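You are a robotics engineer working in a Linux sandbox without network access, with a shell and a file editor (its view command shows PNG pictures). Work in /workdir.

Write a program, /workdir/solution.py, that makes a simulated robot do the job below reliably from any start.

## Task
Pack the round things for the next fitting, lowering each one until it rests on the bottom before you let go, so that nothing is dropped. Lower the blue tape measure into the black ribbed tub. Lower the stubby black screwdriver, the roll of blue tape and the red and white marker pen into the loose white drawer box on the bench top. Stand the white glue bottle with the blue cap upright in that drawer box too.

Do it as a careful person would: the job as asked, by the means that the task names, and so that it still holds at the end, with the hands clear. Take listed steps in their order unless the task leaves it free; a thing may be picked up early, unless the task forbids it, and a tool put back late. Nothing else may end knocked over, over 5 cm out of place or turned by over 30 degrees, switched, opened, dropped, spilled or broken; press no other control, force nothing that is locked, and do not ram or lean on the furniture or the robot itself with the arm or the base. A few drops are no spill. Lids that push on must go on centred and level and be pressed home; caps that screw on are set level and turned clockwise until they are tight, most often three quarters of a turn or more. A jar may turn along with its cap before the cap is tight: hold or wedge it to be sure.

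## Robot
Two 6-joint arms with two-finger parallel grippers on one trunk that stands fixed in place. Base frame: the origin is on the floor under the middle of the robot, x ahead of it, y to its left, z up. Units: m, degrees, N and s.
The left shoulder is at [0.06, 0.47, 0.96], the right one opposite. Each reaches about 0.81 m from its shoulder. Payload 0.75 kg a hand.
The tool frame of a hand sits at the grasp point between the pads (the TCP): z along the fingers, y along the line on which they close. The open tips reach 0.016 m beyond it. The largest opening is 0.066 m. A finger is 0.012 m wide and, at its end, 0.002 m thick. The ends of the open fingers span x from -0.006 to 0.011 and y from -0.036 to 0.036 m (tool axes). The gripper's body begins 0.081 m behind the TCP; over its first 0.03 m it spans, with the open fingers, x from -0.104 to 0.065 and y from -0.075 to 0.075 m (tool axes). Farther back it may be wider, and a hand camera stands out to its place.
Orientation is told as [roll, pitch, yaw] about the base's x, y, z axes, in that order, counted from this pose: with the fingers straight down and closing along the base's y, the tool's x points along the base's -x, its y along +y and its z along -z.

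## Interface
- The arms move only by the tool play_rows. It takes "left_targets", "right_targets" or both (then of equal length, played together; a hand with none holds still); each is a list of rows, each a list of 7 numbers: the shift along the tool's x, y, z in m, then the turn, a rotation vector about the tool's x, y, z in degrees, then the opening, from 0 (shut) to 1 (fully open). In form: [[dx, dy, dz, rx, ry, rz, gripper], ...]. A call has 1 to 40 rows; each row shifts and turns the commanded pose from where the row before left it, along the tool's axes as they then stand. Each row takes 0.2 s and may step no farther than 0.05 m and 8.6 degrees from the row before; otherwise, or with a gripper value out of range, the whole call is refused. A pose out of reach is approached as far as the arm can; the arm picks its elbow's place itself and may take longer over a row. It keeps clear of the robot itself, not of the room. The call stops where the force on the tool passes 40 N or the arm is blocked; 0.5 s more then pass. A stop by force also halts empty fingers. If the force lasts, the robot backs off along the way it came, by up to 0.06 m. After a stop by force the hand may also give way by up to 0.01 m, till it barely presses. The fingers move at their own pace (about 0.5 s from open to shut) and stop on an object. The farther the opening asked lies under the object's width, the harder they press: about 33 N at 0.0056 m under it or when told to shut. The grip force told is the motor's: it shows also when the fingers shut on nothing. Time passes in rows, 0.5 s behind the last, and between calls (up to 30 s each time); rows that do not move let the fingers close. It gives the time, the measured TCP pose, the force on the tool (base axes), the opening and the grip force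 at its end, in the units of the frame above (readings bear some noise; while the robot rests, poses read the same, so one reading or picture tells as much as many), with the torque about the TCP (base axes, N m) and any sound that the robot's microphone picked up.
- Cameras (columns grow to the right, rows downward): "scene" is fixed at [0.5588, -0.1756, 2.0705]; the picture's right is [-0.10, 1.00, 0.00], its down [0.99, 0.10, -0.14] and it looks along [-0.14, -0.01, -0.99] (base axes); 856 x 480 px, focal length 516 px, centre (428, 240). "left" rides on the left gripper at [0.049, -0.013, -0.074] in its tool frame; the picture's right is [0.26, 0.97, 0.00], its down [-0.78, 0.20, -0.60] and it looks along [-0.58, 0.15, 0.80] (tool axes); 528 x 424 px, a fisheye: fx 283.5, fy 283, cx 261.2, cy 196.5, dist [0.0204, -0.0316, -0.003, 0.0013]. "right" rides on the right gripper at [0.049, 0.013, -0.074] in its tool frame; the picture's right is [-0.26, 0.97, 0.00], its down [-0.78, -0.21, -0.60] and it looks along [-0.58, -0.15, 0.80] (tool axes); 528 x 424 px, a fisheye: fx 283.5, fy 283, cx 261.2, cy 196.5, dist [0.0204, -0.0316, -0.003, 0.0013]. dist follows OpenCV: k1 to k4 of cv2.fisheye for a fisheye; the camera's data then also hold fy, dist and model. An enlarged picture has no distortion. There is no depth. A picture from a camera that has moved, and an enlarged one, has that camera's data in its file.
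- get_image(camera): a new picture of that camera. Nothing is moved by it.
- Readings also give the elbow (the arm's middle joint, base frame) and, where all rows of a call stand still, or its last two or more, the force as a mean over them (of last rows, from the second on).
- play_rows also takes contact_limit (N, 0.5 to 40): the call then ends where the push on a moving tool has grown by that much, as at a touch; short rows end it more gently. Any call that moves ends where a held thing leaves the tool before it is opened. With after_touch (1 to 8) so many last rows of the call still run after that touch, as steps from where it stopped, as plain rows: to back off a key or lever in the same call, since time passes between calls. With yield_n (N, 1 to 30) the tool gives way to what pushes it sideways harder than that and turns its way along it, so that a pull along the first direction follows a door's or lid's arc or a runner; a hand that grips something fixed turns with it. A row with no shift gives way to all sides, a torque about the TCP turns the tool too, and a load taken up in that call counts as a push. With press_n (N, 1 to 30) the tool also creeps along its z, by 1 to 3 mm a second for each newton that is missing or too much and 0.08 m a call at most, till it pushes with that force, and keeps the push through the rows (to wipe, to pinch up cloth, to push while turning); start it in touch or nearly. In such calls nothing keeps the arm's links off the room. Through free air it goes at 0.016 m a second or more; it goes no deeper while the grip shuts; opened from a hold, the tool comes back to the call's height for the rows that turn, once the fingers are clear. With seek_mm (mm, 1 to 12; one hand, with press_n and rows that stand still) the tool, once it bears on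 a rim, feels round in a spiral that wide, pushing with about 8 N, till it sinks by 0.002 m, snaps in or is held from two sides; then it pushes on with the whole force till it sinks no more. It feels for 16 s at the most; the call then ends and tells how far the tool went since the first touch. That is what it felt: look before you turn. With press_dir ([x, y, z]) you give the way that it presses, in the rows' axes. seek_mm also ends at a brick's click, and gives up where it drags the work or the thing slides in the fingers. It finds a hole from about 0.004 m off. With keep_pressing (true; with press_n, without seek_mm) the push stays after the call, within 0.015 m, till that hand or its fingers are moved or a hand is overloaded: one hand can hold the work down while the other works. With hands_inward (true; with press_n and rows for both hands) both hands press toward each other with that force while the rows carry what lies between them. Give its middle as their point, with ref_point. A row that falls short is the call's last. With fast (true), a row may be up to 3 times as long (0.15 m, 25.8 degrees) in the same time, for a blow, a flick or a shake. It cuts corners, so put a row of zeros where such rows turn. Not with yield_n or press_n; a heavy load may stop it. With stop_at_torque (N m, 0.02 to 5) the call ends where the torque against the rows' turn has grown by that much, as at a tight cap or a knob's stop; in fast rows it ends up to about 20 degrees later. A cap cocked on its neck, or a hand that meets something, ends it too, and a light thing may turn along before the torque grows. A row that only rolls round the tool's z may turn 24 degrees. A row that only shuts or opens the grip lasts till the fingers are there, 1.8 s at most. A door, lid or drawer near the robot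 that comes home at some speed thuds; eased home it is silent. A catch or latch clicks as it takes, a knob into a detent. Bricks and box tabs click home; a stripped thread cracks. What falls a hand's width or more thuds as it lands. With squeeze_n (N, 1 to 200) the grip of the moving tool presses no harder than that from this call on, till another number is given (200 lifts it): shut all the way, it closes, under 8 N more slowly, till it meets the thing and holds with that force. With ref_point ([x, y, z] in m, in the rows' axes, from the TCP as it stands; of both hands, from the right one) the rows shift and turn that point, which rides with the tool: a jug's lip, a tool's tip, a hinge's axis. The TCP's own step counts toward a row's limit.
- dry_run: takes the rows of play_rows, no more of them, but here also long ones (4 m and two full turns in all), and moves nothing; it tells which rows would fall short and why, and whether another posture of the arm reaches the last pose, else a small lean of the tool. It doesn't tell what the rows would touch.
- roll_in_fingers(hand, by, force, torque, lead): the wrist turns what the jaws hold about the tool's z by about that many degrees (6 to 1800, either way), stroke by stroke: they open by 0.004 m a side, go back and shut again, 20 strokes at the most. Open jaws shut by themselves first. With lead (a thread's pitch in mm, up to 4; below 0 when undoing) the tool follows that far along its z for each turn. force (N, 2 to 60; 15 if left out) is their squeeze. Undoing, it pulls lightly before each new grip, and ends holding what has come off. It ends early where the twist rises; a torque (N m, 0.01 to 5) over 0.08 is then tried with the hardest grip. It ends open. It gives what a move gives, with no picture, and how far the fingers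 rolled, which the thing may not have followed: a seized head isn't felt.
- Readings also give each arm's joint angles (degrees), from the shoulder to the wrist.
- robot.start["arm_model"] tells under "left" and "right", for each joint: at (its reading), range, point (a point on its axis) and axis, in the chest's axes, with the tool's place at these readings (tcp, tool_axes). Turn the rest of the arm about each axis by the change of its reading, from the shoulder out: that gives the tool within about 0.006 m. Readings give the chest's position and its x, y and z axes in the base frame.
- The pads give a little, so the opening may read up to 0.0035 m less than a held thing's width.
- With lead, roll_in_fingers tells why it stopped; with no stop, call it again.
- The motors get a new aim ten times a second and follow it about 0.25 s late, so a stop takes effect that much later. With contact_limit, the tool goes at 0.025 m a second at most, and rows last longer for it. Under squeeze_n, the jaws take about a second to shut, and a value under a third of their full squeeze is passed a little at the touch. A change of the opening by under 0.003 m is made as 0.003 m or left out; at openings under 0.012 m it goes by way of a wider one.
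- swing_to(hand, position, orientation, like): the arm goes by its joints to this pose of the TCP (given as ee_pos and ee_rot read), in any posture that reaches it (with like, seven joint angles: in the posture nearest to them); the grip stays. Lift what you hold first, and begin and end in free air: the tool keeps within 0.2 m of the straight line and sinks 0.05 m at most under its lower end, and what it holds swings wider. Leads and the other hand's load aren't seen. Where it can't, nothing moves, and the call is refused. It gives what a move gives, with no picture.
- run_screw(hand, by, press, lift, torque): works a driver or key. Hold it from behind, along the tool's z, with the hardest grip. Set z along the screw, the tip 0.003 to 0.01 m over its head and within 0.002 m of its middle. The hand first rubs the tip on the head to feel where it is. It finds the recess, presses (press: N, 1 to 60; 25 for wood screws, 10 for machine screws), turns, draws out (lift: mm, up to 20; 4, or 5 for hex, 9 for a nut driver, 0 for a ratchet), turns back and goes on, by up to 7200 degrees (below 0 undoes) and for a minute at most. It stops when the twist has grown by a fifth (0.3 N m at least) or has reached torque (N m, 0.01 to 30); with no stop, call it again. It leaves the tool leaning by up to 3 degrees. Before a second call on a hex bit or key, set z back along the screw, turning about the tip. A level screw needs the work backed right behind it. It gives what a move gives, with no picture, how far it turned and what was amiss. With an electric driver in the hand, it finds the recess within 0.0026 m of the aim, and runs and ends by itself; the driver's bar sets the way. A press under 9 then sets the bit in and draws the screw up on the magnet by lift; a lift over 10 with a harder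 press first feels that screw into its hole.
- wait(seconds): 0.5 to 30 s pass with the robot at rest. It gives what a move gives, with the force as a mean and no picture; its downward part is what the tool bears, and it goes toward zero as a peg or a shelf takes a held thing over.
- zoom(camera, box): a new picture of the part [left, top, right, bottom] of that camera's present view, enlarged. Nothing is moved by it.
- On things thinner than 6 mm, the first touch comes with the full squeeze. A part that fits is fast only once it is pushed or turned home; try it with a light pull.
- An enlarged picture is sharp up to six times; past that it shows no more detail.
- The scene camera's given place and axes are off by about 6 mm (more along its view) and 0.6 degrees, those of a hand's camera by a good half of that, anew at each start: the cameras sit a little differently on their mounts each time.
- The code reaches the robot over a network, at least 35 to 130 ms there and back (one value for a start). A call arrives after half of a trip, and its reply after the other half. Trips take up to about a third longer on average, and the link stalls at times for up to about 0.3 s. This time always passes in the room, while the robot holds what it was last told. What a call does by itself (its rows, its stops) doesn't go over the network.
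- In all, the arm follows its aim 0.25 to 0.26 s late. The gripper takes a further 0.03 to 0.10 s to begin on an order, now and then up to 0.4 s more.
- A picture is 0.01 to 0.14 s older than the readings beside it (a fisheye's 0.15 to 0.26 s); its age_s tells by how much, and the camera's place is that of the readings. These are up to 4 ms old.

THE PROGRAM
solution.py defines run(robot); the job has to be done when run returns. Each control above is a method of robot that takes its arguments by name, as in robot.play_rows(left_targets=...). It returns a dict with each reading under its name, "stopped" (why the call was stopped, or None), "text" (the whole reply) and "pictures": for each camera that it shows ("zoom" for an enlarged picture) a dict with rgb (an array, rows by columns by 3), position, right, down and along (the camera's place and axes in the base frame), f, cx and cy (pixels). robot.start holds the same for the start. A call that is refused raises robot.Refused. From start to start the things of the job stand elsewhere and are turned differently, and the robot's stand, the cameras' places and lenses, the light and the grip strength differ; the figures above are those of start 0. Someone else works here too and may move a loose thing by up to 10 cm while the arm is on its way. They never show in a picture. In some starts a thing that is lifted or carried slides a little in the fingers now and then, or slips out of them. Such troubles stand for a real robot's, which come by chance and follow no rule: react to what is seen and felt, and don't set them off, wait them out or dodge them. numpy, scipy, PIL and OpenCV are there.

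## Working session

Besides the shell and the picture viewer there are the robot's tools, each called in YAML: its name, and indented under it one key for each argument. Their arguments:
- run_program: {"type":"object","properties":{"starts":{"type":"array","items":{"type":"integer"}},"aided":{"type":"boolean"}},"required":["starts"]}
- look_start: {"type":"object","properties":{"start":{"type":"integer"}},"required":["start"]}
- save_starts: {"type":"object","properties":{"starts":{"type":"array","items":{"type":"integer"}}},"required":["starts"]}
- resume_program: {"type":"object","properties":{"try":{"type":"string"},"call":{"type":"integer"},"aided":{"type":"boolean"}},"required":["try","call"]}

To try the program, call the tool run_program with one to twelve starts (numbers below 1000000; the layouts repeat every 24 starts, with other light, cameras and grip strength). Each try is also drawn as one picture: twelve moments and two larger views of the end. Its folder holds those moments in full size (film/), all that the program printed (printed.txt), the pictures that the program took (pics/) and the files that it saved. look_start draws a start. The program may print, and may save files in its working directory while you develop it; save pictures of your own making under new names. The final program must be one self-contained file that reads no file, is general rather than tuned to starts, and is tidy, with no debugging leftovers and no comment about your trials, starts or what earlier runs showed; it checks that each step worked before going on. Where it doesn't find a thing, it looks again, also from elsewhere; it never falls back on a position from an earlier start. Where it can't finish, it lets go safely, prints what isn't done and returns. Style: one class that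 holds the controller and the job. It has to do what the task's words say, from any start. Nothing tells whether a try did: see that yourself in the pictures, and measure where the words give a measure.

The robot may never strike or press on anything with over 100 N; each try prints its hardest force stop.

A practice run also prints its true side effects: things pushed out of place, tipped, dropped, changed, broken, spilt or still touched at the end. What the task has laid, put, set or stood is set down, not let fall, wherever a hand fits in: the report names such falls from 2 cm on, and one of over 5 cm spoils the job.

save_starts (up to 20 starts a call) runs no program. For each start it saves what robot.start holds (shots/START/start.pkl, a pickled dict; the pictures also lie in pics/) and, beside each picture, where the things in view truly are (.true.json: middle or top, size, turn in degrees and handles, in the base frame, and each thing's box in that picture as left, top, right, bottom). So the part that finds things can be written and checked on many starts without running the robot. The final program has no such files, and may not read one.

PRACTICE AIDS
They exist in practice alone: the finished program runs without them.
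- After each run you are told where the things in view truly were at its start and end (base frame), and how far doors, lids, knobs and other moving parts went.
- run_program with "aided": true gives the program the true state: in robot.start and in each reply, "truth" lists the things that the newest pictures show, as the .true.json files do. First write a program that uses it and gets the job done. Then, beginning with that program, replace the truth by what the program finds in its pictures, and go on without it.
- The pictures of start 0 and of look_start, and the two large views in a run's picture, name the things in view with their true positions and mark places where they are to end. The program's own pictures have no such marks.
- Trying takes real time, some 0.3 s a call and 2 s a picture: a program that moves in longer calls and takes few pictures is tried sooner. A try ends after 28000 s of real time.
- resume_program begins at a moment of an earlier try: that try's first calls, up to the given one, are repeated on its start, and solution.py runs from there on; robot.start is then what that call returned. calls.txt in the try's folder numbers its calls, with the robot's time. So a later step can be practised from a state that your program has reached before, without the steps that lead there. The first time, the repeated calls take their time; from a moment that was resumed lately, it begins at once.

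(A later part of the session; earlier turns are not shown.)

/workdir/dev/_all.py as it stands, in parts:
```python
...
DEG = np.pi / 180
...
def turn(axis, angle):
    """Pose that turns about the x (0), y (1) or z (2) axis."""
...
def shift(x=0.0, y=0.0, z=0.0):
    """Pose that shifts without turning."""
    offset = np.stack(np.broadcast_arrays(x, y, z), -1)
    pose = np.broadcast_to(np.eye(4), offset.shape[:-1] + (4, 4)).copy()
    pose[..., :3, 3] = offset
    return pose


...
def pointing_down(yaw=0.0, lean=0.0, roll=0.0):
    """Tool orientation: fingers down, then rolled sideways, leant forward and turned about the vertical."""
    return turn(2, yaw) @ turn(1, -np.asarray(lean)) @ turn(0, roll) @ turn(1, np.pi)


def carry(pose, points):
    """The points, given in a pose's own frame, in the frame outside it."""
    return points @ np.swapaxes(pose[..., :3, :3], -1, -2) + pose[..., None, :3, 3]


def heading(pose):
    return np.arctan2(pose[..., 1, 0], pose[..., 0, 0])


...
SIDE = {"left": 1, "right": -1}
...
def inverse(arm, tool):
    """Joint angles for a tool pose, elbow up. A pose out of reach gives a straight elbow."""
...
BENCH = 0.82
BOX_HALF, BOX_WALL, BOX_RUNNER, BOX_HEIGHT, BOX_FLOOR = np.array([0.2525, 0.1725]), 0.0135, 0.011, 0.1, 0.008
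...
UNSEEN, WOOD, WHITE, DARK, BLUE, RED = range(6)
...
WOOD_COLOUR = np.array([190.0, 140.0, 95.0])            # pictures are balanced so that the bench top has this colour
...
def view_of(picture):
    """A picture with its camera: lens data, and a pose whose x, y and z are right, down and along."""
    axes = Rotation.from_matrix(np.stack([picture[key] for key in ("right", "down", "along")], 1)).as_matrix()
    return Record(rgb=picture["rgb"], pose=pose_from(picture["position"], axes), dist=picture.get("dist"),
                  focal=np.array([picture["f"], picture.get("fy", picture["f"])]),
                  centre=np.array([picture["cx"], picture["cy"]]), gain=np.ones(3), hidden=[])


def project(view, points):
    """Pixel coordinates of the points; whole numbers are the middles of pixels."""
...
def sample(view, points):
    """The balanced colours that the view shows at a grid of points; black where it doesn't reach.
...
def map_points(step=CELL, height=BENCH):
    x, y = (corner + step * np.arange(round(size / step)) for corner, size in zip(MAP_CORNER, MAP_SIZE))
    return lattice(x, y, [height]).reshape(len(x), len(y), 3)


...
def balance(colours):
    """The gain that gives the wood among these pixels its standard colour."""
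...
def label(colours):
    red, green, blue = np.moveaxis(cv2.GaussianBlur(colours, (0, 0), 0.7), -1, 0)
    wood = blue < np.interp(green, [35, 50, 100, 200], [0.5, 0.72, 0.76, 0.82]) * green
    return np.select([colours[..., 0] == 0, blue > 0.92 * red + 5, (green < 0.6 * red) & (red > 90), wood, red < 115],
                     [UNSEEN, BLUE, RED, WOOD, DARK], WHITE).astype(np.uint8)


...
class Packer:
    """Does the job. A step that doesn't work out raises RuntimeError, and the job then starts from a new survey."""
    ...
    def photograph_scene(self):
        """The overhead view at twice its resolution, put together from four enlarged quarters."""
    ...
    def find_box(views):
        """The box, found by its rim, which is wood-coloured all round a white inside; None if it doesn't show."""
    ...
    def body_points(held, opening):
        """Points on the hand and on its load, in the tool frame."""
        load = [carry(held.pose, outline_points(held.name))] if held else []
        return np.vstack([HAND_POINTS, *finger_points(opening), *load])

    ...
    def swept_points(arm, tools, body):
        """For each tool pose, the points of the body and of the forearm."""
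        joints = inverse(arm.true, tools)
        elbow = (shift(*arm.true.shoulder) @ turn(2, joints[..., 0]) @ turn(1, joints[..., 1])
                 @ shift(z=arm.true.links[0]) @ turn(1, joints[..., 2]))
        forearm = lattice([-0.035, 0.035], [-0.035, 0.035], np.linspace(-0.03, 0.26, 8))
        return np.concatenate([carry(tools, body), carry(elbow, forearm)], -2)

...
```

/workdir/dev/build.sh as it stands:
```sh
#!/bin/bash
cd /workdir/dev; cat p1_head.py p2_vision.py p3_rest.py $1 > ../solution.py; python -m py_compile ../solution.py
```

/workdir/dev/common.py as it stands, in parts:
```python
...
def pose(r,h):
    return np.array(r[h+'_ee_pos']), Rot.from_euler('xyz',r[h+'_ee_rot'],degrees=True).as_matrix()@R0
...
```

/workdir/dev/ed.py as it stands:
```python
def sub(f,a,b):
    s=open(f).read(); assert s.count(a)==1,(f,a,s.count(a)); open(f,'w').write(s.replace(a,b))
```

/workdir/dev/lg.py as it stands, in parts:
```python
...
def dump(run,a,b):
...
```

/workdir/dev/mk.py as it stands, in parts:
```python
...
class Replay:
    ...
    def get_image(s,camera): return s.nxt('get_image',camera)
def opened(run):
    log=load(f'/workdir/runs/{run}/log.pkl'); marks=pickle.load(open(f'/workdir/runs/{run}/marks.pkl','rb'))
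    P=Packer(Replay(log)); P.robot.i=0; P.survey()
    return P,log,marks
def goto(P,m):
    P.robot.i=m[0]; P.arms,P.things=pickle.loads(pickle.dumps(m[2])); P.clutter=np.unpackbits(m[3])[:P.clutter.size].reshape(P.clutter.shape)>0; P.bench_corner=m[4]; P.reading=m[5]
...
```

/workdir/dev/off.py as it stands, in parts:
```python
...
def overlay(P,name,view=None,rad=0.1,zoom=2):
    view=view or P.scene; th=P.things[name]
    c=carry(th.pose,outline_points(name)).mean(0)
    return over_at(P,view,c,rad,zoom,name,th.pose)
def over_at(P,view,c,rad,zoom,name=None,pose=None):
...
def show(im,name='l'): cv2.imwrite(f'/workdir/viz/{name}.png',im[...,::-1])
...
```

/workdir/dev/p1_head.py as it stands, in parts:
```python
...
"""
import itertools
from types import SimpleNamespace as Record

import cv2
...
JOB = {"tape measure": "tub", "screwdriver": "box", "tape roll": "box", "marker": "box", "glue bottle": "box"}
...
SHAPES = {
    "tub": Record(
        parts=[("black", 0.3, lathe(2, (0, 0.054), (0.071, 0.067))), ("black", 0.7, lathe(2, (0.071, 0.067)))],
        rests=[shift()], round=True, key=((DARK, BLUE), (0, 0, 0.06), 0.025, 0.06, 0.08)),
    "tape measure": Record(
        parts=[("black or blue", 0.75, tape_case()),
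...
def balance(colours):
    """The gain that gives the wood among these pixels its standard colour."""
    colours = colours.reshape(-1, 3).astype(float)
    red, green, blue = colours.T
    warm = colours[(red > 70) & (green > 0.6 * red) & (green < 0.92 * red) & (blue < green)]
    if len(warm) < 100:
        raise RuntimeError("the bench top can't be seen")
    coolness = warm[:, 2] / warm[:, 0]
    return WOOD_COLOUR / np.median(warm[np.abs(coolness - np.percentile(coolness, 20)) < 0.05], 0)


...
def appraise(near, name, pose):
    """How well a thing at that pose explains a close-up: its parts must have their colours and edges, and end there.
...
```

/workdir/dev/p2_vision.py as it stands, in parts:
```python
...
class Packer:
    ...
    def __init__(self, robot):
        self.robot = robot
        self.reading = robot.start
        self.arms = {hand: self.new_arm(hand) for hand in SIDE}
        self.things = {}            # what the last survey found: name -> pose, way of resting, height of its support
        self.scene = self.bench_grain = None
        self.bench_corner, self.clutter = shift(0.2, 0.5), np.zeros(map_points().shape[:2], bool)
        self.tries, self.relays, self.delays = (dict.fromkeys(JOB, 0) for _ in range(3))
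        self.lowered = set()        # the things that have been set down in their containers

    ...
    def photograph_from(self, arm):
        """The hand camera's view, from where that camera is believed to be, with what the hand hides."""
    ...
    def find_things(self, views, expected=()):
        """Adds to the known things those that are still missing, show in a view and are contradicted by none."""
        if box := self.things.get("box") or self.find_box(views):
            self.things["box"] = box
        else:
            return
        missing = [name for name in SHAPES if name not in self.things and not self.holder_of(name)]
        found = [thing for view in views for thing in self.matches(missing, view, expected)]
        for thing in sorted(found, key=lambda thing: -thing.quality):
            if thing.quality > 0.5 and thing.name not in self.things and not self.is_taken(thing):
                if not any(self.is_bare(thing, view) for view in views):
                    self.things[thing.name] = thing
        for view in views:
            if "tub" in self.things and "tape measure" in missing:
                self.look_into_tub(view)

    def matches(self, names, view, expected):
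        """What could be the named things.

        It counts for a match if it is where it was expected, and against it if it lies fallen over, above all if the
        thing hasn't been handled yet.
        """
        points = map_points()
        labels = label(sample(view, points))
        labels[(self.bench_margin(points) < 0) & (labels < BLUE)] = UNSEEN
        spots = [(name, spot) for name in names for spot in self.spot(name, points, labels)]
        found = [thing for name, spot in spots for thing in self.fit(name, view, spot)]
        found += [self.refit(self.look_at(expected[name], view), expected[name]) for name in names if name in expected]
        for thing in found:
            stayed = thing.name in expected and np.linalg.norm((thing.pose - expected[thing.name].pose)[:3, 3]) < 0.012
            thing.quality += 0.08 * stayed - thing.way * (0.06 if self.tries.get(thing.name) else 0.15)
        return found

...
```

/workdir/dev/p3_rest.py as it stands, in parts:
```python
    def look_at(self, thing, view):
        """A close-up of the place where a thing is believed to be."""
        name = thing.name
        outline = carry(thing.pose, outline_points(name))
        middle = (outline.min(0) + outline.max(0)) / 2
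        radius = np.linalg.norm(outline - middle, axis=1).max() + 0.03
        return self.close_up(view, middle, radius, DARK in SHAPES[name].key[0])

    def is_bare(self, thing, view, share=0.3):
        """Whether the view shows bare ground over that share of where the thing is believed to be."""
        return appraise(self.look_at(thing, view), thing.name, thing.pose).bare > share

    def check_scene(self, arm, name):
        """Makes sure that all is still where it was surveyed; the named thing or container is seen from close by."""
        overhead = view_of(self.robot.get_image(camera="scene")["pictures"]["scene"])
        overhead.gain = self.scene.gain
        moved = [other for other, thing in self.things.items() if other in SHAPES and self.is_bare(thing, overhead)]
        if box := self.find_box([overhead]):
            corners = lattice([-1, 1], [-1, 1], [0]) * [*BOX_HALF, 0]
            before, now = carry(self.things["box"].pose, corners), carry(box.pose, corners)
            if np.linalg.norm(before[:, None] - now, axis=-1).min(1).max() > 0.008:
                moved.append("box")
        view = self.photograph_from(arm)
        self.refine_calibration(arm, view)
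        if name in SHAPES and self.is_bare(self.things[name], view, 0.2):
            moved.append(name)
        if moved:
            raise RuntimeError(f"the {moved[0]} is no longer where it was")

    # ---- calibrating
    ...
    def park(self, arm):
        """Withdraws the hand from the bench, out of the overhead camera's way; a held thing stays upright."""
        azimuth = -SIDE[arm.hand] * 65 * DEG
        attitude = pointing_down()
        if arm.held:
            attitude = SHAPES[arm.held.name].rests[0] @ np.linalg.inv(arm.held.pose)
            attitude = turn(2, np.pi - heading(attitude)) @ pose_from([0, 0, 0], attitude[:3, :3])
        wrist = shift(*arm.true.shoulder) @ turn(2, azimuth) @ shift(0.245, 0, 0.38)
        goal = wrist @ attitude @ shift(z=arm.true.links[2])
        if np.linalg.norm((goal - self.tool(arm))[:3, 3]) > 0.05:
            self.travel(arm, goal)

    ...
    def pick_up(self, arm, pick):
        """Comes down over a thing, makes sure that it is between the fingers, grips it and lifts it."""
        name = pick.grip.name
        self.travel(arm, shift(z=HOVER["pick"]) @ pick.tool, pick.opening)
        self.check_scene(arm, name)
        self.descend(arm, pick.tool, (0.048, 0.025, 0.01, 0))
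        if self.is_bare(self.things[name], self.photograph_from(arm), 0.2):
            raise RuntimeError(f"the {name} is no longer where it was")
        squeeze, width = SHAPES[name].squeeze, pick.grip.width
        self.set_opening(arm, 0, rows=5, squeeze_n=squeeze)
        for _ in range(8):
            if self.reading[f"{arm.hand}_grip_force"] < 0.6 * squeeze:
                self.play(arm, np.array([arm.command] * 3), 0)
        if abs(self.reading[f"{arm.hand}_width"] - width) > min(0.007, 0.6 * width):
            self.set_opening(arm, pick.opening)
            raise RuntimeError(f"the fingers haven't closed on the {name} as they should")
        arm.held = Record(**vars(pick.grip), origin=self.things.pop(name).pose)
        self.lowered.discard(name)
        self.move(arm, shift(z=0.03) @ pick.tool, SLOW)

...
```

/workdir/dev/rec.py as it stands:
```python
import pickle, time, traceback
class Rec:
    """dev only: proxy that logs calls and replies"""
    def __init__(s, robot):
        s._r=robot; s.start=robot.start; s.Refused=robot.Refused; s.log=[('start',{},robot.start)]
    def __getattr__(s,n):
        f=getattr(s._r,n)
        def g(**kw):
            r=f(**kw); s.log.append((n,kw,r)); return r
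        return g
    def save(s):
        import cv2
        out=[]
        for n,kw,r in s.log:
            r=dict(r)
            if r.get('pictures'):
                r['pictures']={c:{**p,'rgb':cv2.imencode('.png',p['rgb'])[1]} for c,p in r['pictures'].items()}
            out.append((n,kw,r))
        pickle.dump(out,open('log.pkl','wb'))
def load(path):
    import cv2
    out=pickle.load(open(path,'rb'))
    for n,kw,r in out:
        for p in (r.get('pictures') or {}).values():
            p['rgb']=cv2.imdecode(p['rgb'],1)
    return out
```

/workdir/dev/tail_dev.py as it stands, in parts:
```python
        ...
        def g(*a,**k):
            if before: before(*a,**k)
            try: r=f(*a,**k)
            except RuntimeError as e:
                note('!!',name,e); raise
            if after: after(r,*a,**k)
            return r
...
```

View /workdir/viz/q1.png

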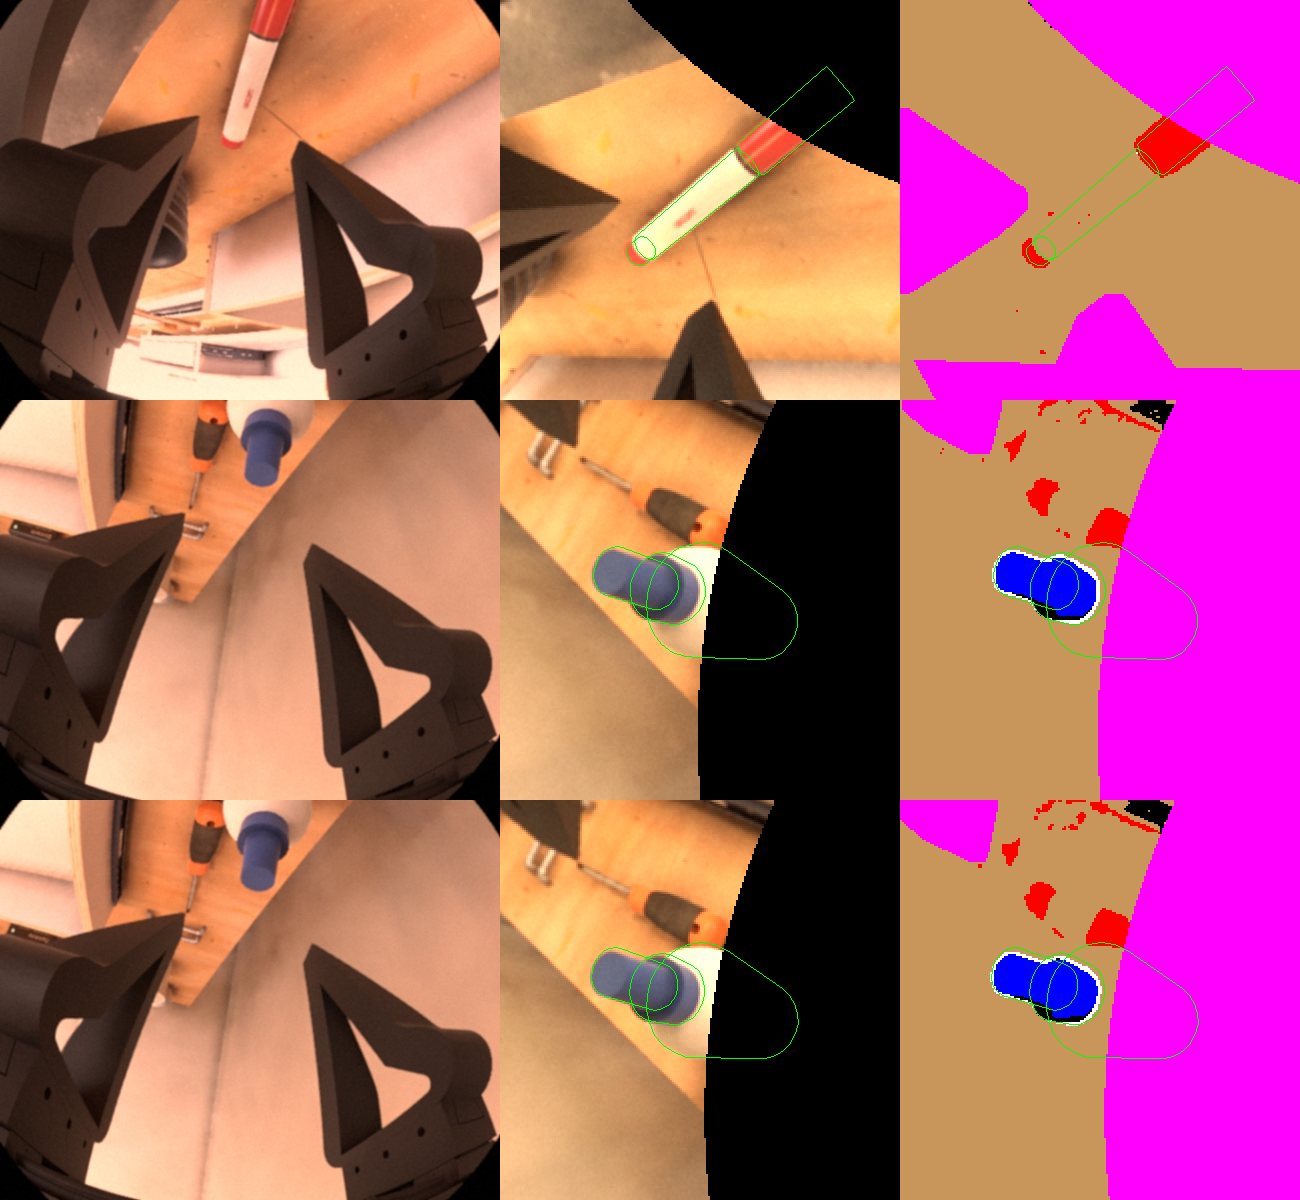

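```bash
cd /workdir/dev; cat > q2.py <<'E'
from mk import *
P,log,marks=opened('034_start3008')
ch=[m for m in marks if m[1]=='check']
ims=[]
for m in ch:
    goto(P,m); hand,name=m[6]
    ov=view_of(P.robot.get_image(camera='scene')['pictures']['scene']); ov.gain=P.scene.gain
    b=P.find_box([ov]); B=P.things['box'].pose
    print(m[0],name,B[:2,3],round(heading(B)/DEG,1),b and (b.pose[:2,3],round(heading(b.pose)/DEG,1),round(b.quality,2)))
    if m is ch[9]:
        im=cv2.resize(ov.rgb,None,fx=1.5,fy=1.5)
        for p,c in ((B,(0,255,0)),(b.pose,(255,0,0))):
            u=project(ov,carry(p,np.array([[1,1,0],[1,-1,0],[-1,-1,0],[-1,1,0]])*[*BOX_HALF,0]+[0,0,0.1]))
            cv2.polylines(im,[(u*1.5).astype(np.int32)],True,c,1)
        show(im,'q2')
E
python q2.py; grep -v "descended\|rests" /workdir/runs/034_start3010/notes.txt | cut -c1-170
```

```text
32 tape measure [0.595 0.039] 90.0 (array([0.596, 0.039]), np.float64(90.0), np.float32(0.58))
44 tub [0.595 0.039] 90.0 (array([0.596, 0.039]), np.float64(90.0), np.float32(0.58))
68 screwdriver [0.595 0.039] 90.0 (array([0.598, 0.039]), np.float64(90.0), np.float32(0.58))
80 box [0.595 0.039] 90.0 (array([0.595, 0.039]), np.float64(89.8), np.float32(0.55))
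103 tape roll [0.598 0.039] 90.0 (array([0.596, 0.039]), np.float64(90.0), np.float32(0.59))
115 box [0.598 0.039] 90.0 (array([0.595, 0.039]), np.float64(90.0), np.float32(0.57))
139 marker [0.598 0.039] 90.0 (array([0.596, 0.039]), np.float64(90.0), np.float32(0.59))
151 box [0.598 0.039] 90.0 (array([0.595, 0.046]), np.float64(90.0), np.float32(0.55))
176 glue bottle [0.598 0.039] 90.0 (array([0.596, 0.039]), np.float64(90.0), np.float32(0.59))
188 box [0.598 0.039] 90.0 (array([0.596, 0.046]), np.float64(89.4), np.float32(0.55))
197 box [0.598 0.039] 90.0 (array([0.596, 0.046]), np.float64(90.0), np.float32(0.55))
206 box [0.598 0.039] 90.0 (array([0.596, 0.046]), np.float64(90.0), np.float32(0.55))
216 box [0.598 0.039] 90.0 (array([0.596, 0.046]), np.float64(90.0), np.float32(0.55))
225 box [0.598 0.039] 90.0 (array([0.596, 0.046]), np.float64(90.0), np.float32(0.55))
234 box [0.598 0.039] 90.0 (array([0.596, 0.046]), np.float64(89.7), np.float32(0.55))
243 box [0.598 0.039] 90.0 (array([0.596, 0.046]), np.float64(89.9), np.float32(0.55))
[9 8s] survey {'box': 0.0, 'marker': 0.93, 'tape m': 0.79, 'tub': 0.65, 'glue b': 0.61, 'tape r': 0.51}
[31 64s] plan tape measure right tub cost 1.7 lean 14 [ 0.423 -0.22   0.869] [ 0.265 -0.055  0.824]
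[41 78s] picked 0.0316 28.3
[67 113s] survey {'box': 0.0, 'marker': 1.01, 'tub': 0.74, 'tape r': 0.64, 'glue b': 0.6, 'tape m': 0.0}
[67 113s] !! search screwdriver
[89 164s] !! plan the screwdriver can't be reached
[93 164s] survey {'box': 0.0, 'marker': 1.01, 'tub': 0.74, 'tape r': 0.67, 'glue b': 0.58, 'tape m': 0.0}
[93 164s] !! search screwdriver
[115 247s] !! plan the screwdriver can't be reached
[119 247s] survey {'box': 0.0, 'marker': 1.01, 'tub': 0.74, 'tape r': 0.66, 'glue b': 0.59, 'tape m': 0.0}
[119 247s] plan tape roll left box cost 0.1 lean 0 [0.281 0.208 0.842] [0.49  0.132 0.828]
[129 318s] picked 0.0173 22.8
[155 354s] survey {'box': 0.0, 'marker': 1.0, 'tape r': 0.99, 'tub': 0.74, 'glue b': 0.63, 'tape m': 0.0}
[155 354s] plan marker left box cost 0.1 lean 0 [0.252 0.1   0.838] [0.538 0.24  0.837]
[165 383s] picked 0.0156 28.7
[191 417s] survey {'box': 0.0, 'tape r': 0.99, 'marker': 0.93, 'tub': 0.74, 'glue b': 0.63, 'tape m': 0.0}
[191 417s] !! search screwdriver
[213 467s] !! plan the screwdriver can't be reached
[217 467s] survey {'box': 0.0, 'tape r': 0.99, 'marker': 0.93, 'tub': 0.74, 'glue b': 0.71, 'tape m': 0.0}
[217 467s] !! search screwdriver
[239 537s] !! plan the screwdriver can't be reached
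[243 537s] survey {'box': 0.0, 'tape r': 0.99, 'marker': 0.93, 'tub': 0.74, 'glue b': 0.71, 'tape m': 0.0}
[243 537s] !! search screwdriver
[265 606s] !! plan the screwdriver can't be reached
[269 606s] survey {'box': 0.0, 'tape r': 0.99, 'marker': 0.93, 'tub': 0.74, 'glue b': 0.7, 'tape m': 0.0}
[269 606s] !! search screwdriver
[291 676s] plan screwdriver right box cost 14.6 lean 17 [ 0.226 -0.218  0.841] [ 0.502 -0.06   0.844]
[301 710s] picked 0.0052 27.8
[327 752s] survey {'box': 0.0, 'tape r': 0.99, 'screwd': 0.96, 'marker': 0.93, 'tub': 0.74, 'glue b': 0.64, 'tape m': 0.0}
[327 752s] plan glue bottle left box cost 0.0 lean 30 [0.286 0.438 0.966] [0.61  0.264 0.828]
[337 775s] picked 0.0277 16.5
[363 810s] survey {'box': 0.0, 'tape r': 0.99, 'screwd': 0.97, 'marker': 0.94, 'glue b': 0.75, 'tub': 0.74, 'tape m': 0.0}
```

View /workdir/viz/q2.png

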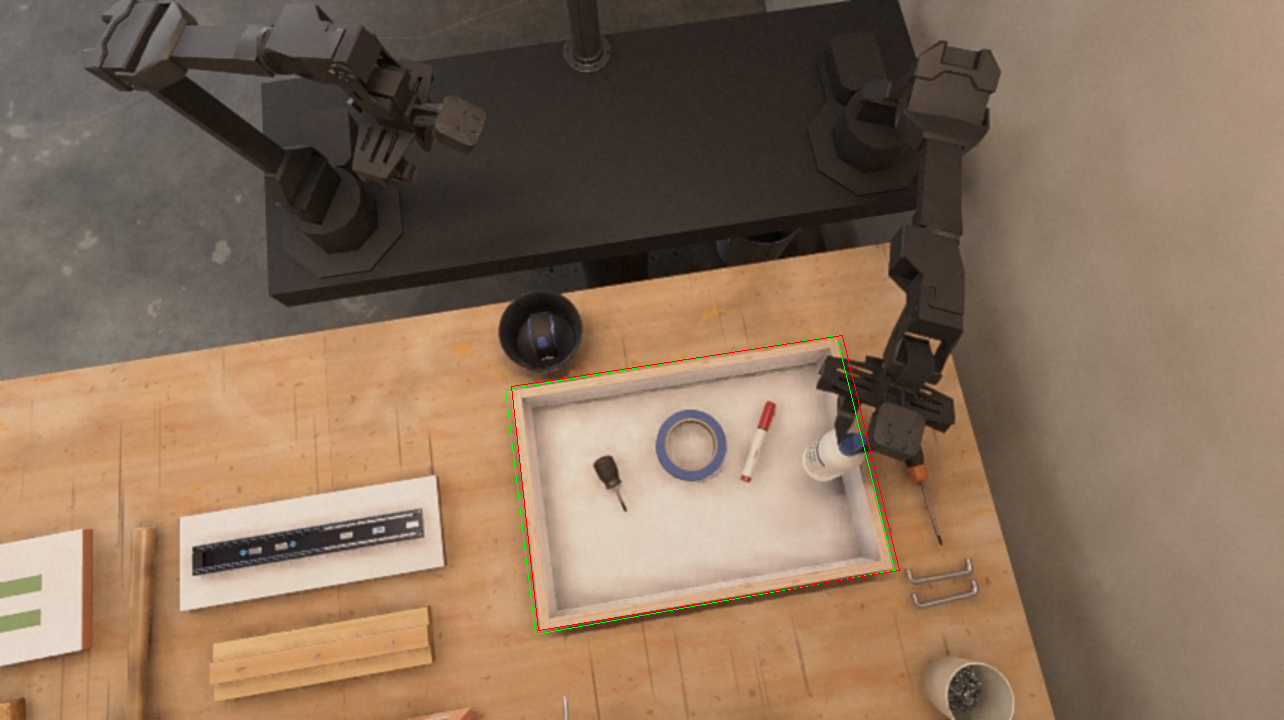

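```bash
cd /workdir/dev; cat > q3.py <<'E'
from mk import *
P,log,marks=opened('034_start3010')
print('gain',P.scene.gain, P.bench_corner[:2,3], heading(P.bench_corner)/DEG)
for th in P.candidates:
    if th.name in('screwdriver','tape roll') and th.quality>0.2: print(th.name,th.pose[:2,3],round(heading(th.pose)/DEG),round(th.quality,2),round(th.seen,2))
a=over_at(P,P.scene,np.array([0.226,-0.24,0.83]),0.1,3,'screwdriver',shift(0.226,-0.243,0.8365)@turn(2,87*DEG))
b=overlay(P,'tape roll',rad=0.1,zoom=3)
im=cv2.resize(P.scene.rgb,(1200,673))
show(np.vstack([im,np.hstack([cv2.resize(x,(300,300)) for x in a+b])]),'q3')
E
python q3.py
```

```text
gain [1.    1.037 1.011] [0.209 0.57 ] -0.25
screwdriver [0.553 0.442] -155 0.31 1.0
screwdriver [0.596 0.455] 5 0.38 1.0
screwdriver [ 0.548 -0.644] 90 0.28 1.0
screwdriver [ 0.433 -0.243] -114 0.42 1.0
screwdriver [ 0.422 -0.193] 135 0.39 0.99
screwdriver [ 0.214 -0.546] -104 0.4 0.87
screwdriver [ 0.224 -0.528] 47 0.38 0.72
tape roll [0.259 0.249] 0 0.51 1.0
```

View /workdir/viz/q3.png

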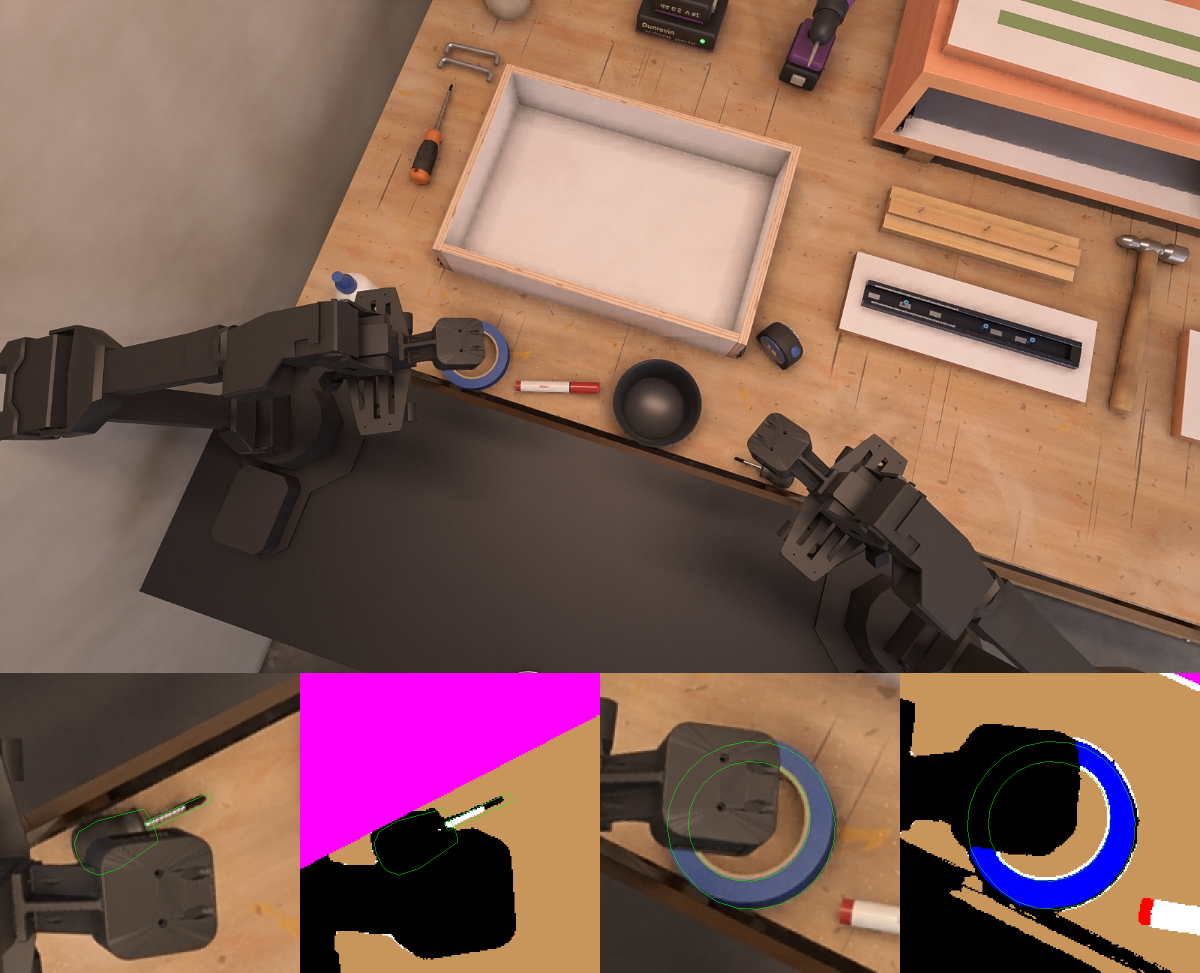

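```bash
cd /workdir/dev; cat > q4.py <<'E'
from off import *
np.set_printoptions(suppress=True,linewidth=200,precision=3)
S=[]
for d in sorted(glob.glob('/workdir/shots/*'),key=lambda d:int(d.split('/')[-1])):
    j=json.load(open(d+'/pics/000_scene.json')); S.append((int(d.split('/')[-1]),j))
print(S[0][1].keys())
pos=np.array([j['position'] for i,j in S]); ids=np.array([i for i,j in S])
print(len(S),np.percentile(pos,[0,1,5,25,50,75,95,100],axis=0))
for L in range(24): print(L,pos[ids%24==L][:,0].min().round(2),pos[ids%24==L][:,0].max().round(2),end=' | ')
log=load('/workdir/runs/034_start3010/log.pkl'); print('\n3010',log[0][2]['pictures']['scene']['position'])
P=Packer(Record(start=log[0][2]))
for az,r,h,yaw in ((65,.245,.38,0),(75,.245,.38,0),(85,.245,.38,0),(90,.245,.38,0),(100,.245,.38,0),(65,.245,.38,60),(75,.245,.38,45)):
    out=[]
    for arm in P.arms.values():
        a=-SIDE[arm.hand]*az*DEG
        goal=shift(*arm.true.shoulder)@turn(2,a)@shift(r,0,h)@pointing_down(-SIDE[arm.hand]*yaw*DEG)@shift(z=arm.true.links[2])
        pts=P.swept_points(arm,goal[None],P.body_points(None,0.066))[0]
        e=pos[:,None]; sh=e+(pts-e)*(BENCH-e[...,2:])/(pts[:,2:]-e[...,2:])
        out.append(sh[...,0].max(1))
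    print(az,r,h,yaw,'front of shadow pct',np.percentile(np.max(out,0),[50,75,95,99,100]),'pts x',pts[:,0].min().round(2),pts[:,0].max().round(2),'y',pts[:,1].max().round(2),'z',pts[:,2].min().round(2),(inverse(arm.true,goal)/DEG).round())
print(log[0][2]['arm_model']['left']['range'])
E
python q4.py
```

```text
dict_keys(['position', 'right', 'down', 'along', 'f', 'cx', 'cy', 'age_s'])
300 [[ 0.031 -0.547  1.872]
 [ 0.11  -0.453  1.886]
 [ 0.408 -0.31   1.911]
 [ 0.559 -0.112  1.941]
 [ 0.637  0.044  1.974]
 [ 0.697  0.172  2.026]
 [ 0.784  0.317  2.275]
 [ 0.897  0.514  2.342]]
0 0.37 0.74 | 1 0.48 0.85 | 2 0.44 0.73 | 3 0.45 0.78 | 4 0.45 0.72 | 5 0.34 0.8 | 6 0.36 0.8 | 7 0.44 0.68 | 8 0.48 0.79 | 9 0.41 0.82 | 10 0.03 0.81 | 11 0.46 0.76 | 12 0.41 0.78 | 13 0.53 0.83 | 14 0.49 0.85 | 15 0.43 0.75 | 16 0.33 0.9 | 17 0.29 0.73 | 18 0.56 0.87 | 19 0.51 0.8 | 20 0.38 0.78 | 21 0.53 0.77 | 22 0.48 0.72 | 23 0.44 0.72 | 
3010 [ 0.093 -0.018  1.901]
65 0.245 0.38 0 front of shadow pct [0.044 0.084 0.156 0.303 0.405] pts x -0.01 0.25 y -0.14 z 1.12 [ 65.  -8.  83.   0. 105.  -0.]
75 0.245 0.38 0 front of shadow pct [-0.008  0.026  0.097  0.245  0.323] pts x 0.0 0.21 y -0.12 z 1.12 [ 75.  -8.  83.  -0. 105.  -0.]
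85 0.245 0.38 0 front of shadow pct [-0.063 -0.034  0.036  0.182  0.248] pts x 0.0 0.16 y -0.12 z 1.12 [ 85.  -8.  83.   0. 105.   0.]
90 0.245 0.38 0 front of shadow pct [-0.091 -0.063  0.003  0.148  0.208] pts x -0.02 0.14 y -0.12 z 1.12 [ 90.  -8.  83.   0. 105.   0.]
100 0.245 0.38 0 front of shadow pct [-0.147 -0.117 -0.046  0.108  0.172] pts x -0.06 0.11 y -0.12 z 1.12 [100.  -8.  83.   0. 105.  -0.]
65 0.245 0.38 60 front of shadow pct [0.044 0.082 0.157 0.304 0.409] pts x -0.01 0.25 y -0.15 z 1.12 [ 65.  -8.  83.   0. 105. -60.]
75 0.245 0.38 45 front of shadow pct [-0.009  0.026  0.096  0.249  0.327] pts x 0.0 0.21 y -0.13 z 1.12 [ 75.  -8.  83.   0. 105. -45.]
[[-175.0, 175.0], [-104.0, 70.0], [0.0, 0.0], [2.0, 178.0], [-175.0, 175.0], [-105.0, 126.0], [-175.0, 175.0]]
```

```bash
cd /workdir/dev; cat > q5.py <<'E'
from mk import *
from multiprocessing import Pool
cv2.setNumThreads(1)
def bal(colours,lo):
    colours = colours.reshape(-1, 3).astype(float)
    red, green, blue = colours.T
    warm = colours[(red > 70) & (green > lo * red) & (green < 0.92 * red) & (blue < green)]
    coolness = warm[:, 2] / warm[:, 0]
    return WOOD_COLOUR / np.median(warm[np.abs(coolness - np.percentile(coolness, 20)) < 0.05], 0)
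def one(d):
    try:
        log=load(d+'/log.pkl'); marks=pickle.load(open(d+'/marks.pkl','rb'))
        sv=[m for m in marks if m[1]=='survey']; arms=sv[1][2][0]
    except Exception as e: return None
    P=Packer(Replay(log)); P.robot.i=0; sc=P.photograph_scene()
    pts=map_points(0.005); lab=label(sample(sc,pts)); wood=cv2.erode((lab==WOOD).astype(np.uint8),np.ones((5,5),np.uint8))>0
    out=[(d.split('/')[-1],'scene',sc.gain,bal(sample(sc,pts[20:120])/sc.gain,0.45),sc.gain)]
    for h in SIDE:
        arm=P.arms[h]; P.robot.i=0; vs=[]
        for k in range(5):
            v=view_of(P.robot.get_image(camera=h)['pictures'][h]); vs.append(v)
        old=np.median([bal(v.rgb,0.6) for v in vs],0); len_=np.median([bal(v.rgb,0.45) for v in vs],0)
        new=bal(np.vstack([sample(v,pts)[wood&(np.linalg.norm((pts-v.pose[:3,3])[...,:2],axis=-1)<0.3)] for v in vs]),0.45)
        out.append((d.split('/')[-1],h,old,len_,new))
    return out
if __name__=='__main__':
    ds={}
    for d in sorted(glob.glob('/workdir/runs/0[1-9][0-9]_start*')):
        if os.path.exists(d+'/marks.pkl'): ds[d.split('start')[-1]]=d
    R=[r for o in Pool(2).map(one,list(ds.values())) if o for r in o]; pickle.dump(R,open('cache/q5.pkl','wb'))
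    ch=lambda g:np.array([g[0]/g[1],g[2]/g[1]])
    for cam in ('scene','left','right'):
        Q=[r for r in R if r[1]==cam]
        gr=np.array([(WOOD_COLOUR/r[4])[1]/(WOOD_COLOUR/r[4])[0] for r in Q]); print(cam,len(Q),'raw g/r',np.percentile(gr,[0,5,50,95,100]))
        for k,nm in ((3,'lenient'),(4,'masked')):
            dv=np.array([ch(r[k])/ch(r[2]) for r in Q]); br=[r[k][1]/r[2][1] for r in Q]
            print(' ',nm,'r',np.percentile(dv[:,0],[0,5,50,95,100]),'b',np.percentile(dv[:,1],[0,5,50,95,100]),'bright',np.percentile(br,[0,5,50,95,100]),Q[dv[:,1].argmax()][0])
    for r in R:
        if '3007' in r[0]: print(r)
E
time python q5.py
```

```text
scene 44 raw g/r [0.708 0.721 0.754 0.8   0.882]
  lenient r [0.974 0.994 1.    1.005 1.005] b [0.993 0.997 1.    1.009 1.302] bright [1.    1.    1.    1.007 1.169] 021_start179
  masked r [1. 1. 1. 1. 1.] b [1. 1. 1. 1. 1.] bright [1. 1. 1. 1. 1.] 022_start0
left 44 raw g/r [0.583 0.7   0.745 0.788 0.826]
  lenient r [0.868 0.993 1.    1.005 1.006] b [0.992 0.993 1.    1.011 1.214] bright [0.794 1.    1.    1.007 1.008] 034_start3007
  masked r [0.874 0.988 1.003 1.013 1.021] b [0.982 0.986 0.999 1.029 1.216] bright [0.766 0.935 0.973 1.014 1.029] 034_start3007
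right 44 raw g/r [0.675 0.724 0.751 0.797 0.827]
  lenient r [0.995 0.998 1.    1.003 1.005] b [0.995 1.    1.    1.008 1.01 ] bright [1.    1.    1.    1.006 1.008] 013_start12
  masked r [0.995 0.997 1.006 1.021 1.03 ] b [0.977 0.979 0.995 1.009 1.01 ] bright [0.907 0.933 0.968 1.006 1.019] 021_start1027
('034_start3007', 'scene', array([0.876, 0.848, 0.772]), array([0.884, 0.859, 0.779]), array([0.876, 0.848, 0.772]))
('034_start3007', 'left', array([1.173, 1.296, 1.173]), array([0.809, 1.029, 1.131]), array([0.785, 0.993, 1.092]))
('034_start3007', 'right', array([0.922, 0.892, 0.819]), array([0.922, 0.892, 0.819]), array([0.931, 0.892, 0.819]))
real	0m25.076s
user	0m38.818s
sys	0m3.989s
```

```bash
cd /workdir/dev; cat > q6.py <<'E'
from mk import *
def bal(colours):
    colours = colours.reshape(-1, 3).astype(float)
    lit = colours[colours[:, 0] > 0.5 * np.percentile(colours[:, 0], 90)]
    coolness = lit[:, 2] / lit[:, 0]
    return WOOD_COLOUR / np.median(lit[np.abs(coolness - np.percentile(coolness, 20)) < 0.05], 0)
if __name__=='__main__':
  R={c:[] for c in ('scene','left','right')}
  for d in sorted(glob.glob('/workdir/shots/*'),key=lambda d:int(d.split('/')[-1])):
    st=pickle.load(open(d+'/start.pkl','rb'))
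    for c in R:
        v=view_of(st['pictures'][c]); col=sample(v,map_points(0.005)[20:120]) if c=='scene' else v.rgb[::2,::2]
        try: old=balance(col)
        except RuntimeError: old=np.ones(3)*np.nan
        R[c].append((int(d.split('/')[-1]),*(WOOD_COLOUR/old),*(WOOD_COLOUR/bal(col))))
  for c,a in R.items():
    a=np.array(a); o,n=a[:,1:4],a[:,4:]
    for nm,x in (('g/r',n[:,1]/n[:,0]),('b/g',n[:,2]/n[:,1]),('r',n[:,0]),('d g/r',n[:,1]/n[:,0]/(o[:,1]/o[:,0])),('d b/g',n[:,2]/n[:,1]/(o[:,2]/o[:,1])),('d g',n[:,1]/o[:,1])):
        k=np.argsort(x); print(c,nm,[(int(a[i,0]),round(float(x[i]),2)) for i in k[:4]],np.nanpercentile(x,[5,50,95]),[(int(a[i,0]),round(float(x[i]),2)) for i in k[-4:]])
E
python q6.py
```

```text
scene g/r [(23, 0.68), (223, 0.68), (130, 0.7), (20, 0.7)] [0.717 0.754 0.792] [(10, 0.81), (345, 0.82), (179, 0.86), (262, 0.89)]
scene b/g [(23, 0.65), (20, 0.67), (242, 0.67), (353, 0.67)] [0.685 0.715 0.76 ] [(189, 0.77), (162, 0.78), (262, 0.79), (179, 0.97)]
scene r [(154, 103.0), (247, 117.0), (180, 133.0), (352, 145.0)] [159.95 190.5  224.05] [(111, 242.0), (168, 244.0), (109, 245.0), (179, 298.8)]
scene d g/r [(179, 0.98), (178, 0.99), (197, 0.99), (239, 0.99)] [0.994 1.    1.009] [(170, 1.01), (127, 1.01), (162, 1.01), (104, 1.02)]
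scene d b/g [(342, 0.99), (265, 0.99), (6, 0.99), (266, 0.99)] [0.992 1.    1.011] [(174, 1.01), (247, 1.02), (189, 1.02), (179, 1.02)]
scene d g [(178, 0.99), (354, 0.99), (299, 0.99), (8, 0.99)] [1.    1.006 1.023] [(342, 1.05), (146, 1.05), (127, 1.06), (10, 1.07)]
left g/r [(142, 0.69), (100, 0.69), (264, 0.7), (201, 0.7)] [0.718 0.752 0.796] [(320, 0.82), (3, 0.82), (348, 0.83), (313, 0.83)]
left b/g [(269, 0.66), (100, 0.66), (245, 0.67), (260, 0.67)] [0.685 0.715 0.757] [(231, 0.79), (106, 0.79), (127, 0.8), (146, 0.8)]
left r [(127, 137.0), (10, 139.0), (274, 145.0), (246, 145.0)] [158.    196.    231.025] [(253, 252.0), (168, 254.0), (273, 254.0), (313, 255.0)]
left d g/r [(269, 0.99), (221, 0.99), (135, 0.99), (354, 0.99)] [0.995 1.002 1.011] [(186, 1.01), (220, 1.02), (168, 1.02), (313, 1.04)]
left d b/g [(7, 0.99), (344, 0.99), (262, 0.99), (235, 0.99)] [0.993 1.003 1.013] [(231, 1.02), (151, 1.02), (331, 1.02), (220, 1.03)]
left d g [(358, 1.0), (309, 1.0), (307, 1.0), (300, 1.0)] [1.    1.013 1.032] [(313, 1.04), (171, 1.05), (18, 1.05), (162, 1.06)]
right g/r [(14, 0.67), (264, 0.67), (181, 0.67), (167, 0.68)] [0.715 0.754 0.789] [(318, 0.83), (18, 0.84), (242, 0.84), (189, 0.84)]
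right b/g [(25, 0.65), (240, 0.66), (239, 0.67), (2, 0.67)] [0.684 0.719 0.76 ] [(226, 0.79), (294, 0.79), (146, 0.79), (189, 0.8)]
right r [(127, 132.0), (342, 145.0), (341, 146.0), (304, 146.0)] [163. 198. 235.] [(354, 246.0), (162, 254.0), (318, 254.0), (18, 255.0)]
right d g/r [(264, 0.99), (181, 0.99), (161, 0.99), (326, 0.99)] [0.995 1.002 1.009] [(242, 1.02), (318, 1.02), (18, 1.02), (168, 1.03)]
right d b/g [(342, 0.98), (341, 0.99), (8, 0.99), (292, 0.99)] [0.993 1.002 1.011] [(189, 1.01), (294, 1.01), (304, 1.02), (146, 1.02)]
right d g [(264, 0.99), (14, 0.99), (181, 0.99), (103, 1.0)] [1.    1.007 1.026] [(226, 1.04), (146, 1.04), (242, 1.05), (342, 1.06)]
```

```bash
cd /workdir/dev; cat > e9.py <<'E'
from ed import sub
a,b,c='p1_head.py','p2_vision.py','p3_rest.py'
sub(a,'''    """The gain that gives the wood among these pixels its standard colour."""
    colours = colours.reshape(-1, 3).astype(float)
    red, green, blue = colours.T
    warm = colours[(red > 70) & (green > 0.6 * red) & (green < 0.92 * red) & (blue < green)]
    if len(warm) < 100:
        raise RuntimeError("the bench top can't be seen")
    coolness = warm[:, 2] / warm[:, 0]
    return WOOD_COLOUR / np.median(warm[np.abs(coolness - np.percentile(coolness, 20)) < 0.05], 0)
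''','''    """The gain that gives the wood its standard colour. The wood is the warmest of the common bright colours."""
    colours = colours.reshape(-1, 3) + 1.0
    bright = colours[colours[:, 0] > 0.5 * np.percentile(colours[:, 0], 90)]
    coolness = bright[:, 2] / bright[:, 0]
    return WOOD_COLOUR / np.median(bright[np.abs(coolness - np.percentile(coolness, 20)) < 0.05], 0)
''')
sub(b,'''        self.tries, self.relays, self.delays = (dict.fromkeys(JOB, 0) for _ in range(3))
''','''        self.tries = Counter()      # by name: how often a move has been tried,
        self.relays = Counter()     # how often the thing has been laid on the bench,
        self.delays = Counter()     # how often no move was found for it,
        self.alarms = Counter()     # and how often it seemed to have been moved
''')
sub(a,'''import itertools
''','''import itertools
from collections import Counter
''')
sub(b,'''self.tries.get(thing.name)''','''self.tries[thing.name]''')
sub(b,'''if not any(self.is_bare(thing, view) for view in views):''','''if all(self.bareness(thing, view) <= 0.3 for view in views):''')
sub(c,'''    def is_bare(self, thing, view, share=0.3):
        """Whether the view shows bare ground over that share of where the thing is believed to be."""
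        return appraise(self.look_at(thing, view), thing.name, thing.pose).bare > share
''','''    def bareness(self, thing, view):
        """The share of where the thing is believed to be over which the view shows bare ground."""
        return appraise(self.look_at(thing, view), thing.name, thing.pose).bare

    def confirm(self, name, deviation, limit):
        """Raises the alarm if a thing seems to have been moved. If that keeps happening, the limit is too tight."""
        if deviation > limit * max(1, self.alarms[name]):
            self.alarms[name] += 1
            raise RuntimeError(f"the {name} is no longer where it was")
''')
sub(c,'''        moved = [other for other, thing in self.things.items() if other in SHAPES and self.is_bare(thing, overhead)]
''','''        for other in filter(self.things.get, SHAPES):
            self.confirm(other, self.bareness(self.things[other], overhead), 0.3)
''')
sub(c,'''            if np.linalg.norm(before[:, None] - now, axis=-1).min(1).max() > 0.008:
                moved.append("box")
''','''            self.confirm("box", np.linalg.norm(before[:, None] - now, axis=-1).min(1).max(), 0.012)
''')
sub(c,'''        if name in SHAPES and self.is_bare(self.things[name], view, 0.2):
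            moved.append(name)
        if moved:
            raise RuntimeError(f"the {moved[0]} is no longer where it was")
''','''        if name in SHAPES:
            self.confirm(name, self.bareness(self.things[name], view), 0.2)
''')
sub(c,'''        if self.is_bare(self.things[name], self.photograph_from(arm), 0.2):
            raise RuntimeError(f"the {name} is no longer where it was")
''','''        self.confirm(name, self.bareness(self.things[name], self.photograph_from(arm)), 0.2)
''')
sub(c,'''azimuth = -SIDE[arm.hand] * 65 * DEG''','''azimuth = -SIDE[arm.hand] * 90 * DEG''')
E
python e9.py; ./build.sh tail_dev.py; grep -n is_bare p?_*.py
cat > q7.py <<'E'
from mk import *
P,log,marks=opened('034_start3008')
v=P.scene; e=v.pose[:3,3]
for px in ((588/1.5*2,55/1.5*2),(588/1.5*2+22,55/1.5*2)):
    r=v.pose[:3,:3]@np.array([*((np.array(px)-v.centre)/v.focal),1]); print(e+r*(0.84-e[2])/r[2])
E
python q7.py; cat tp2.py | head -40
```

```text
[-0.193 -0.005  0.84 ]
[-0.188  0.024  0.84 ]
from off import *
from tp import state,lean
def dbg(i,target,hand,dest=None):
    P=state(i)
    for name in JOB:
        if name==target: break
        for k in range(3):
            try: p=P.plan(name)
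            except RuntimeError: break
            P.things[name]=Record(name=name,pose=p.place.pose,way=0,support=p.place.pose[2,3]-SHAPES[name].rests[0][2,3])
            if p.destination!='bench': break
    arm=P.arms[hand]; poses,costs=P.resting_places(arm,name,dest or JOB[name])
    print(i,name,hand,len(poses),{n[:6]:np.round(t.pose[:2,3],2).tolist() for n,t in P.things.items()})
    s=''
    for g in P.grips(name,0):
        pk=P.best_pick(arm,name,g); held=Record(name=name,pose=np.linalg.inv(g.tool),width=g.width); pl=P.best_place(arm,held,poses,costs)
        t=SHAPES[name].rests[0]@g.tool
        s+=f"[{'+' if t[1,1]>0 else '-'}{np.arcsin(t[0,2]*t[1,1])/DEG:.0f} {pk.cost if pk else np.inf:.1f} {pl.cost if pl else np.inf:.1f}]"
    print(s)
for a in [(0,'marker','left'),(1,'marker','left'),(3,'marker','left'),(13,'marker','left'),(17,'marker','left'),(19,'marker','left'),(5,'tape measure','right'),(10,'tape measure','right'),(15,'tape measure','right'),(6,'screwdriver','right','bench'),(12,'screwdriver','right','bench'),(18,'screwdriver','right','bench')]: dbg(*a)
```

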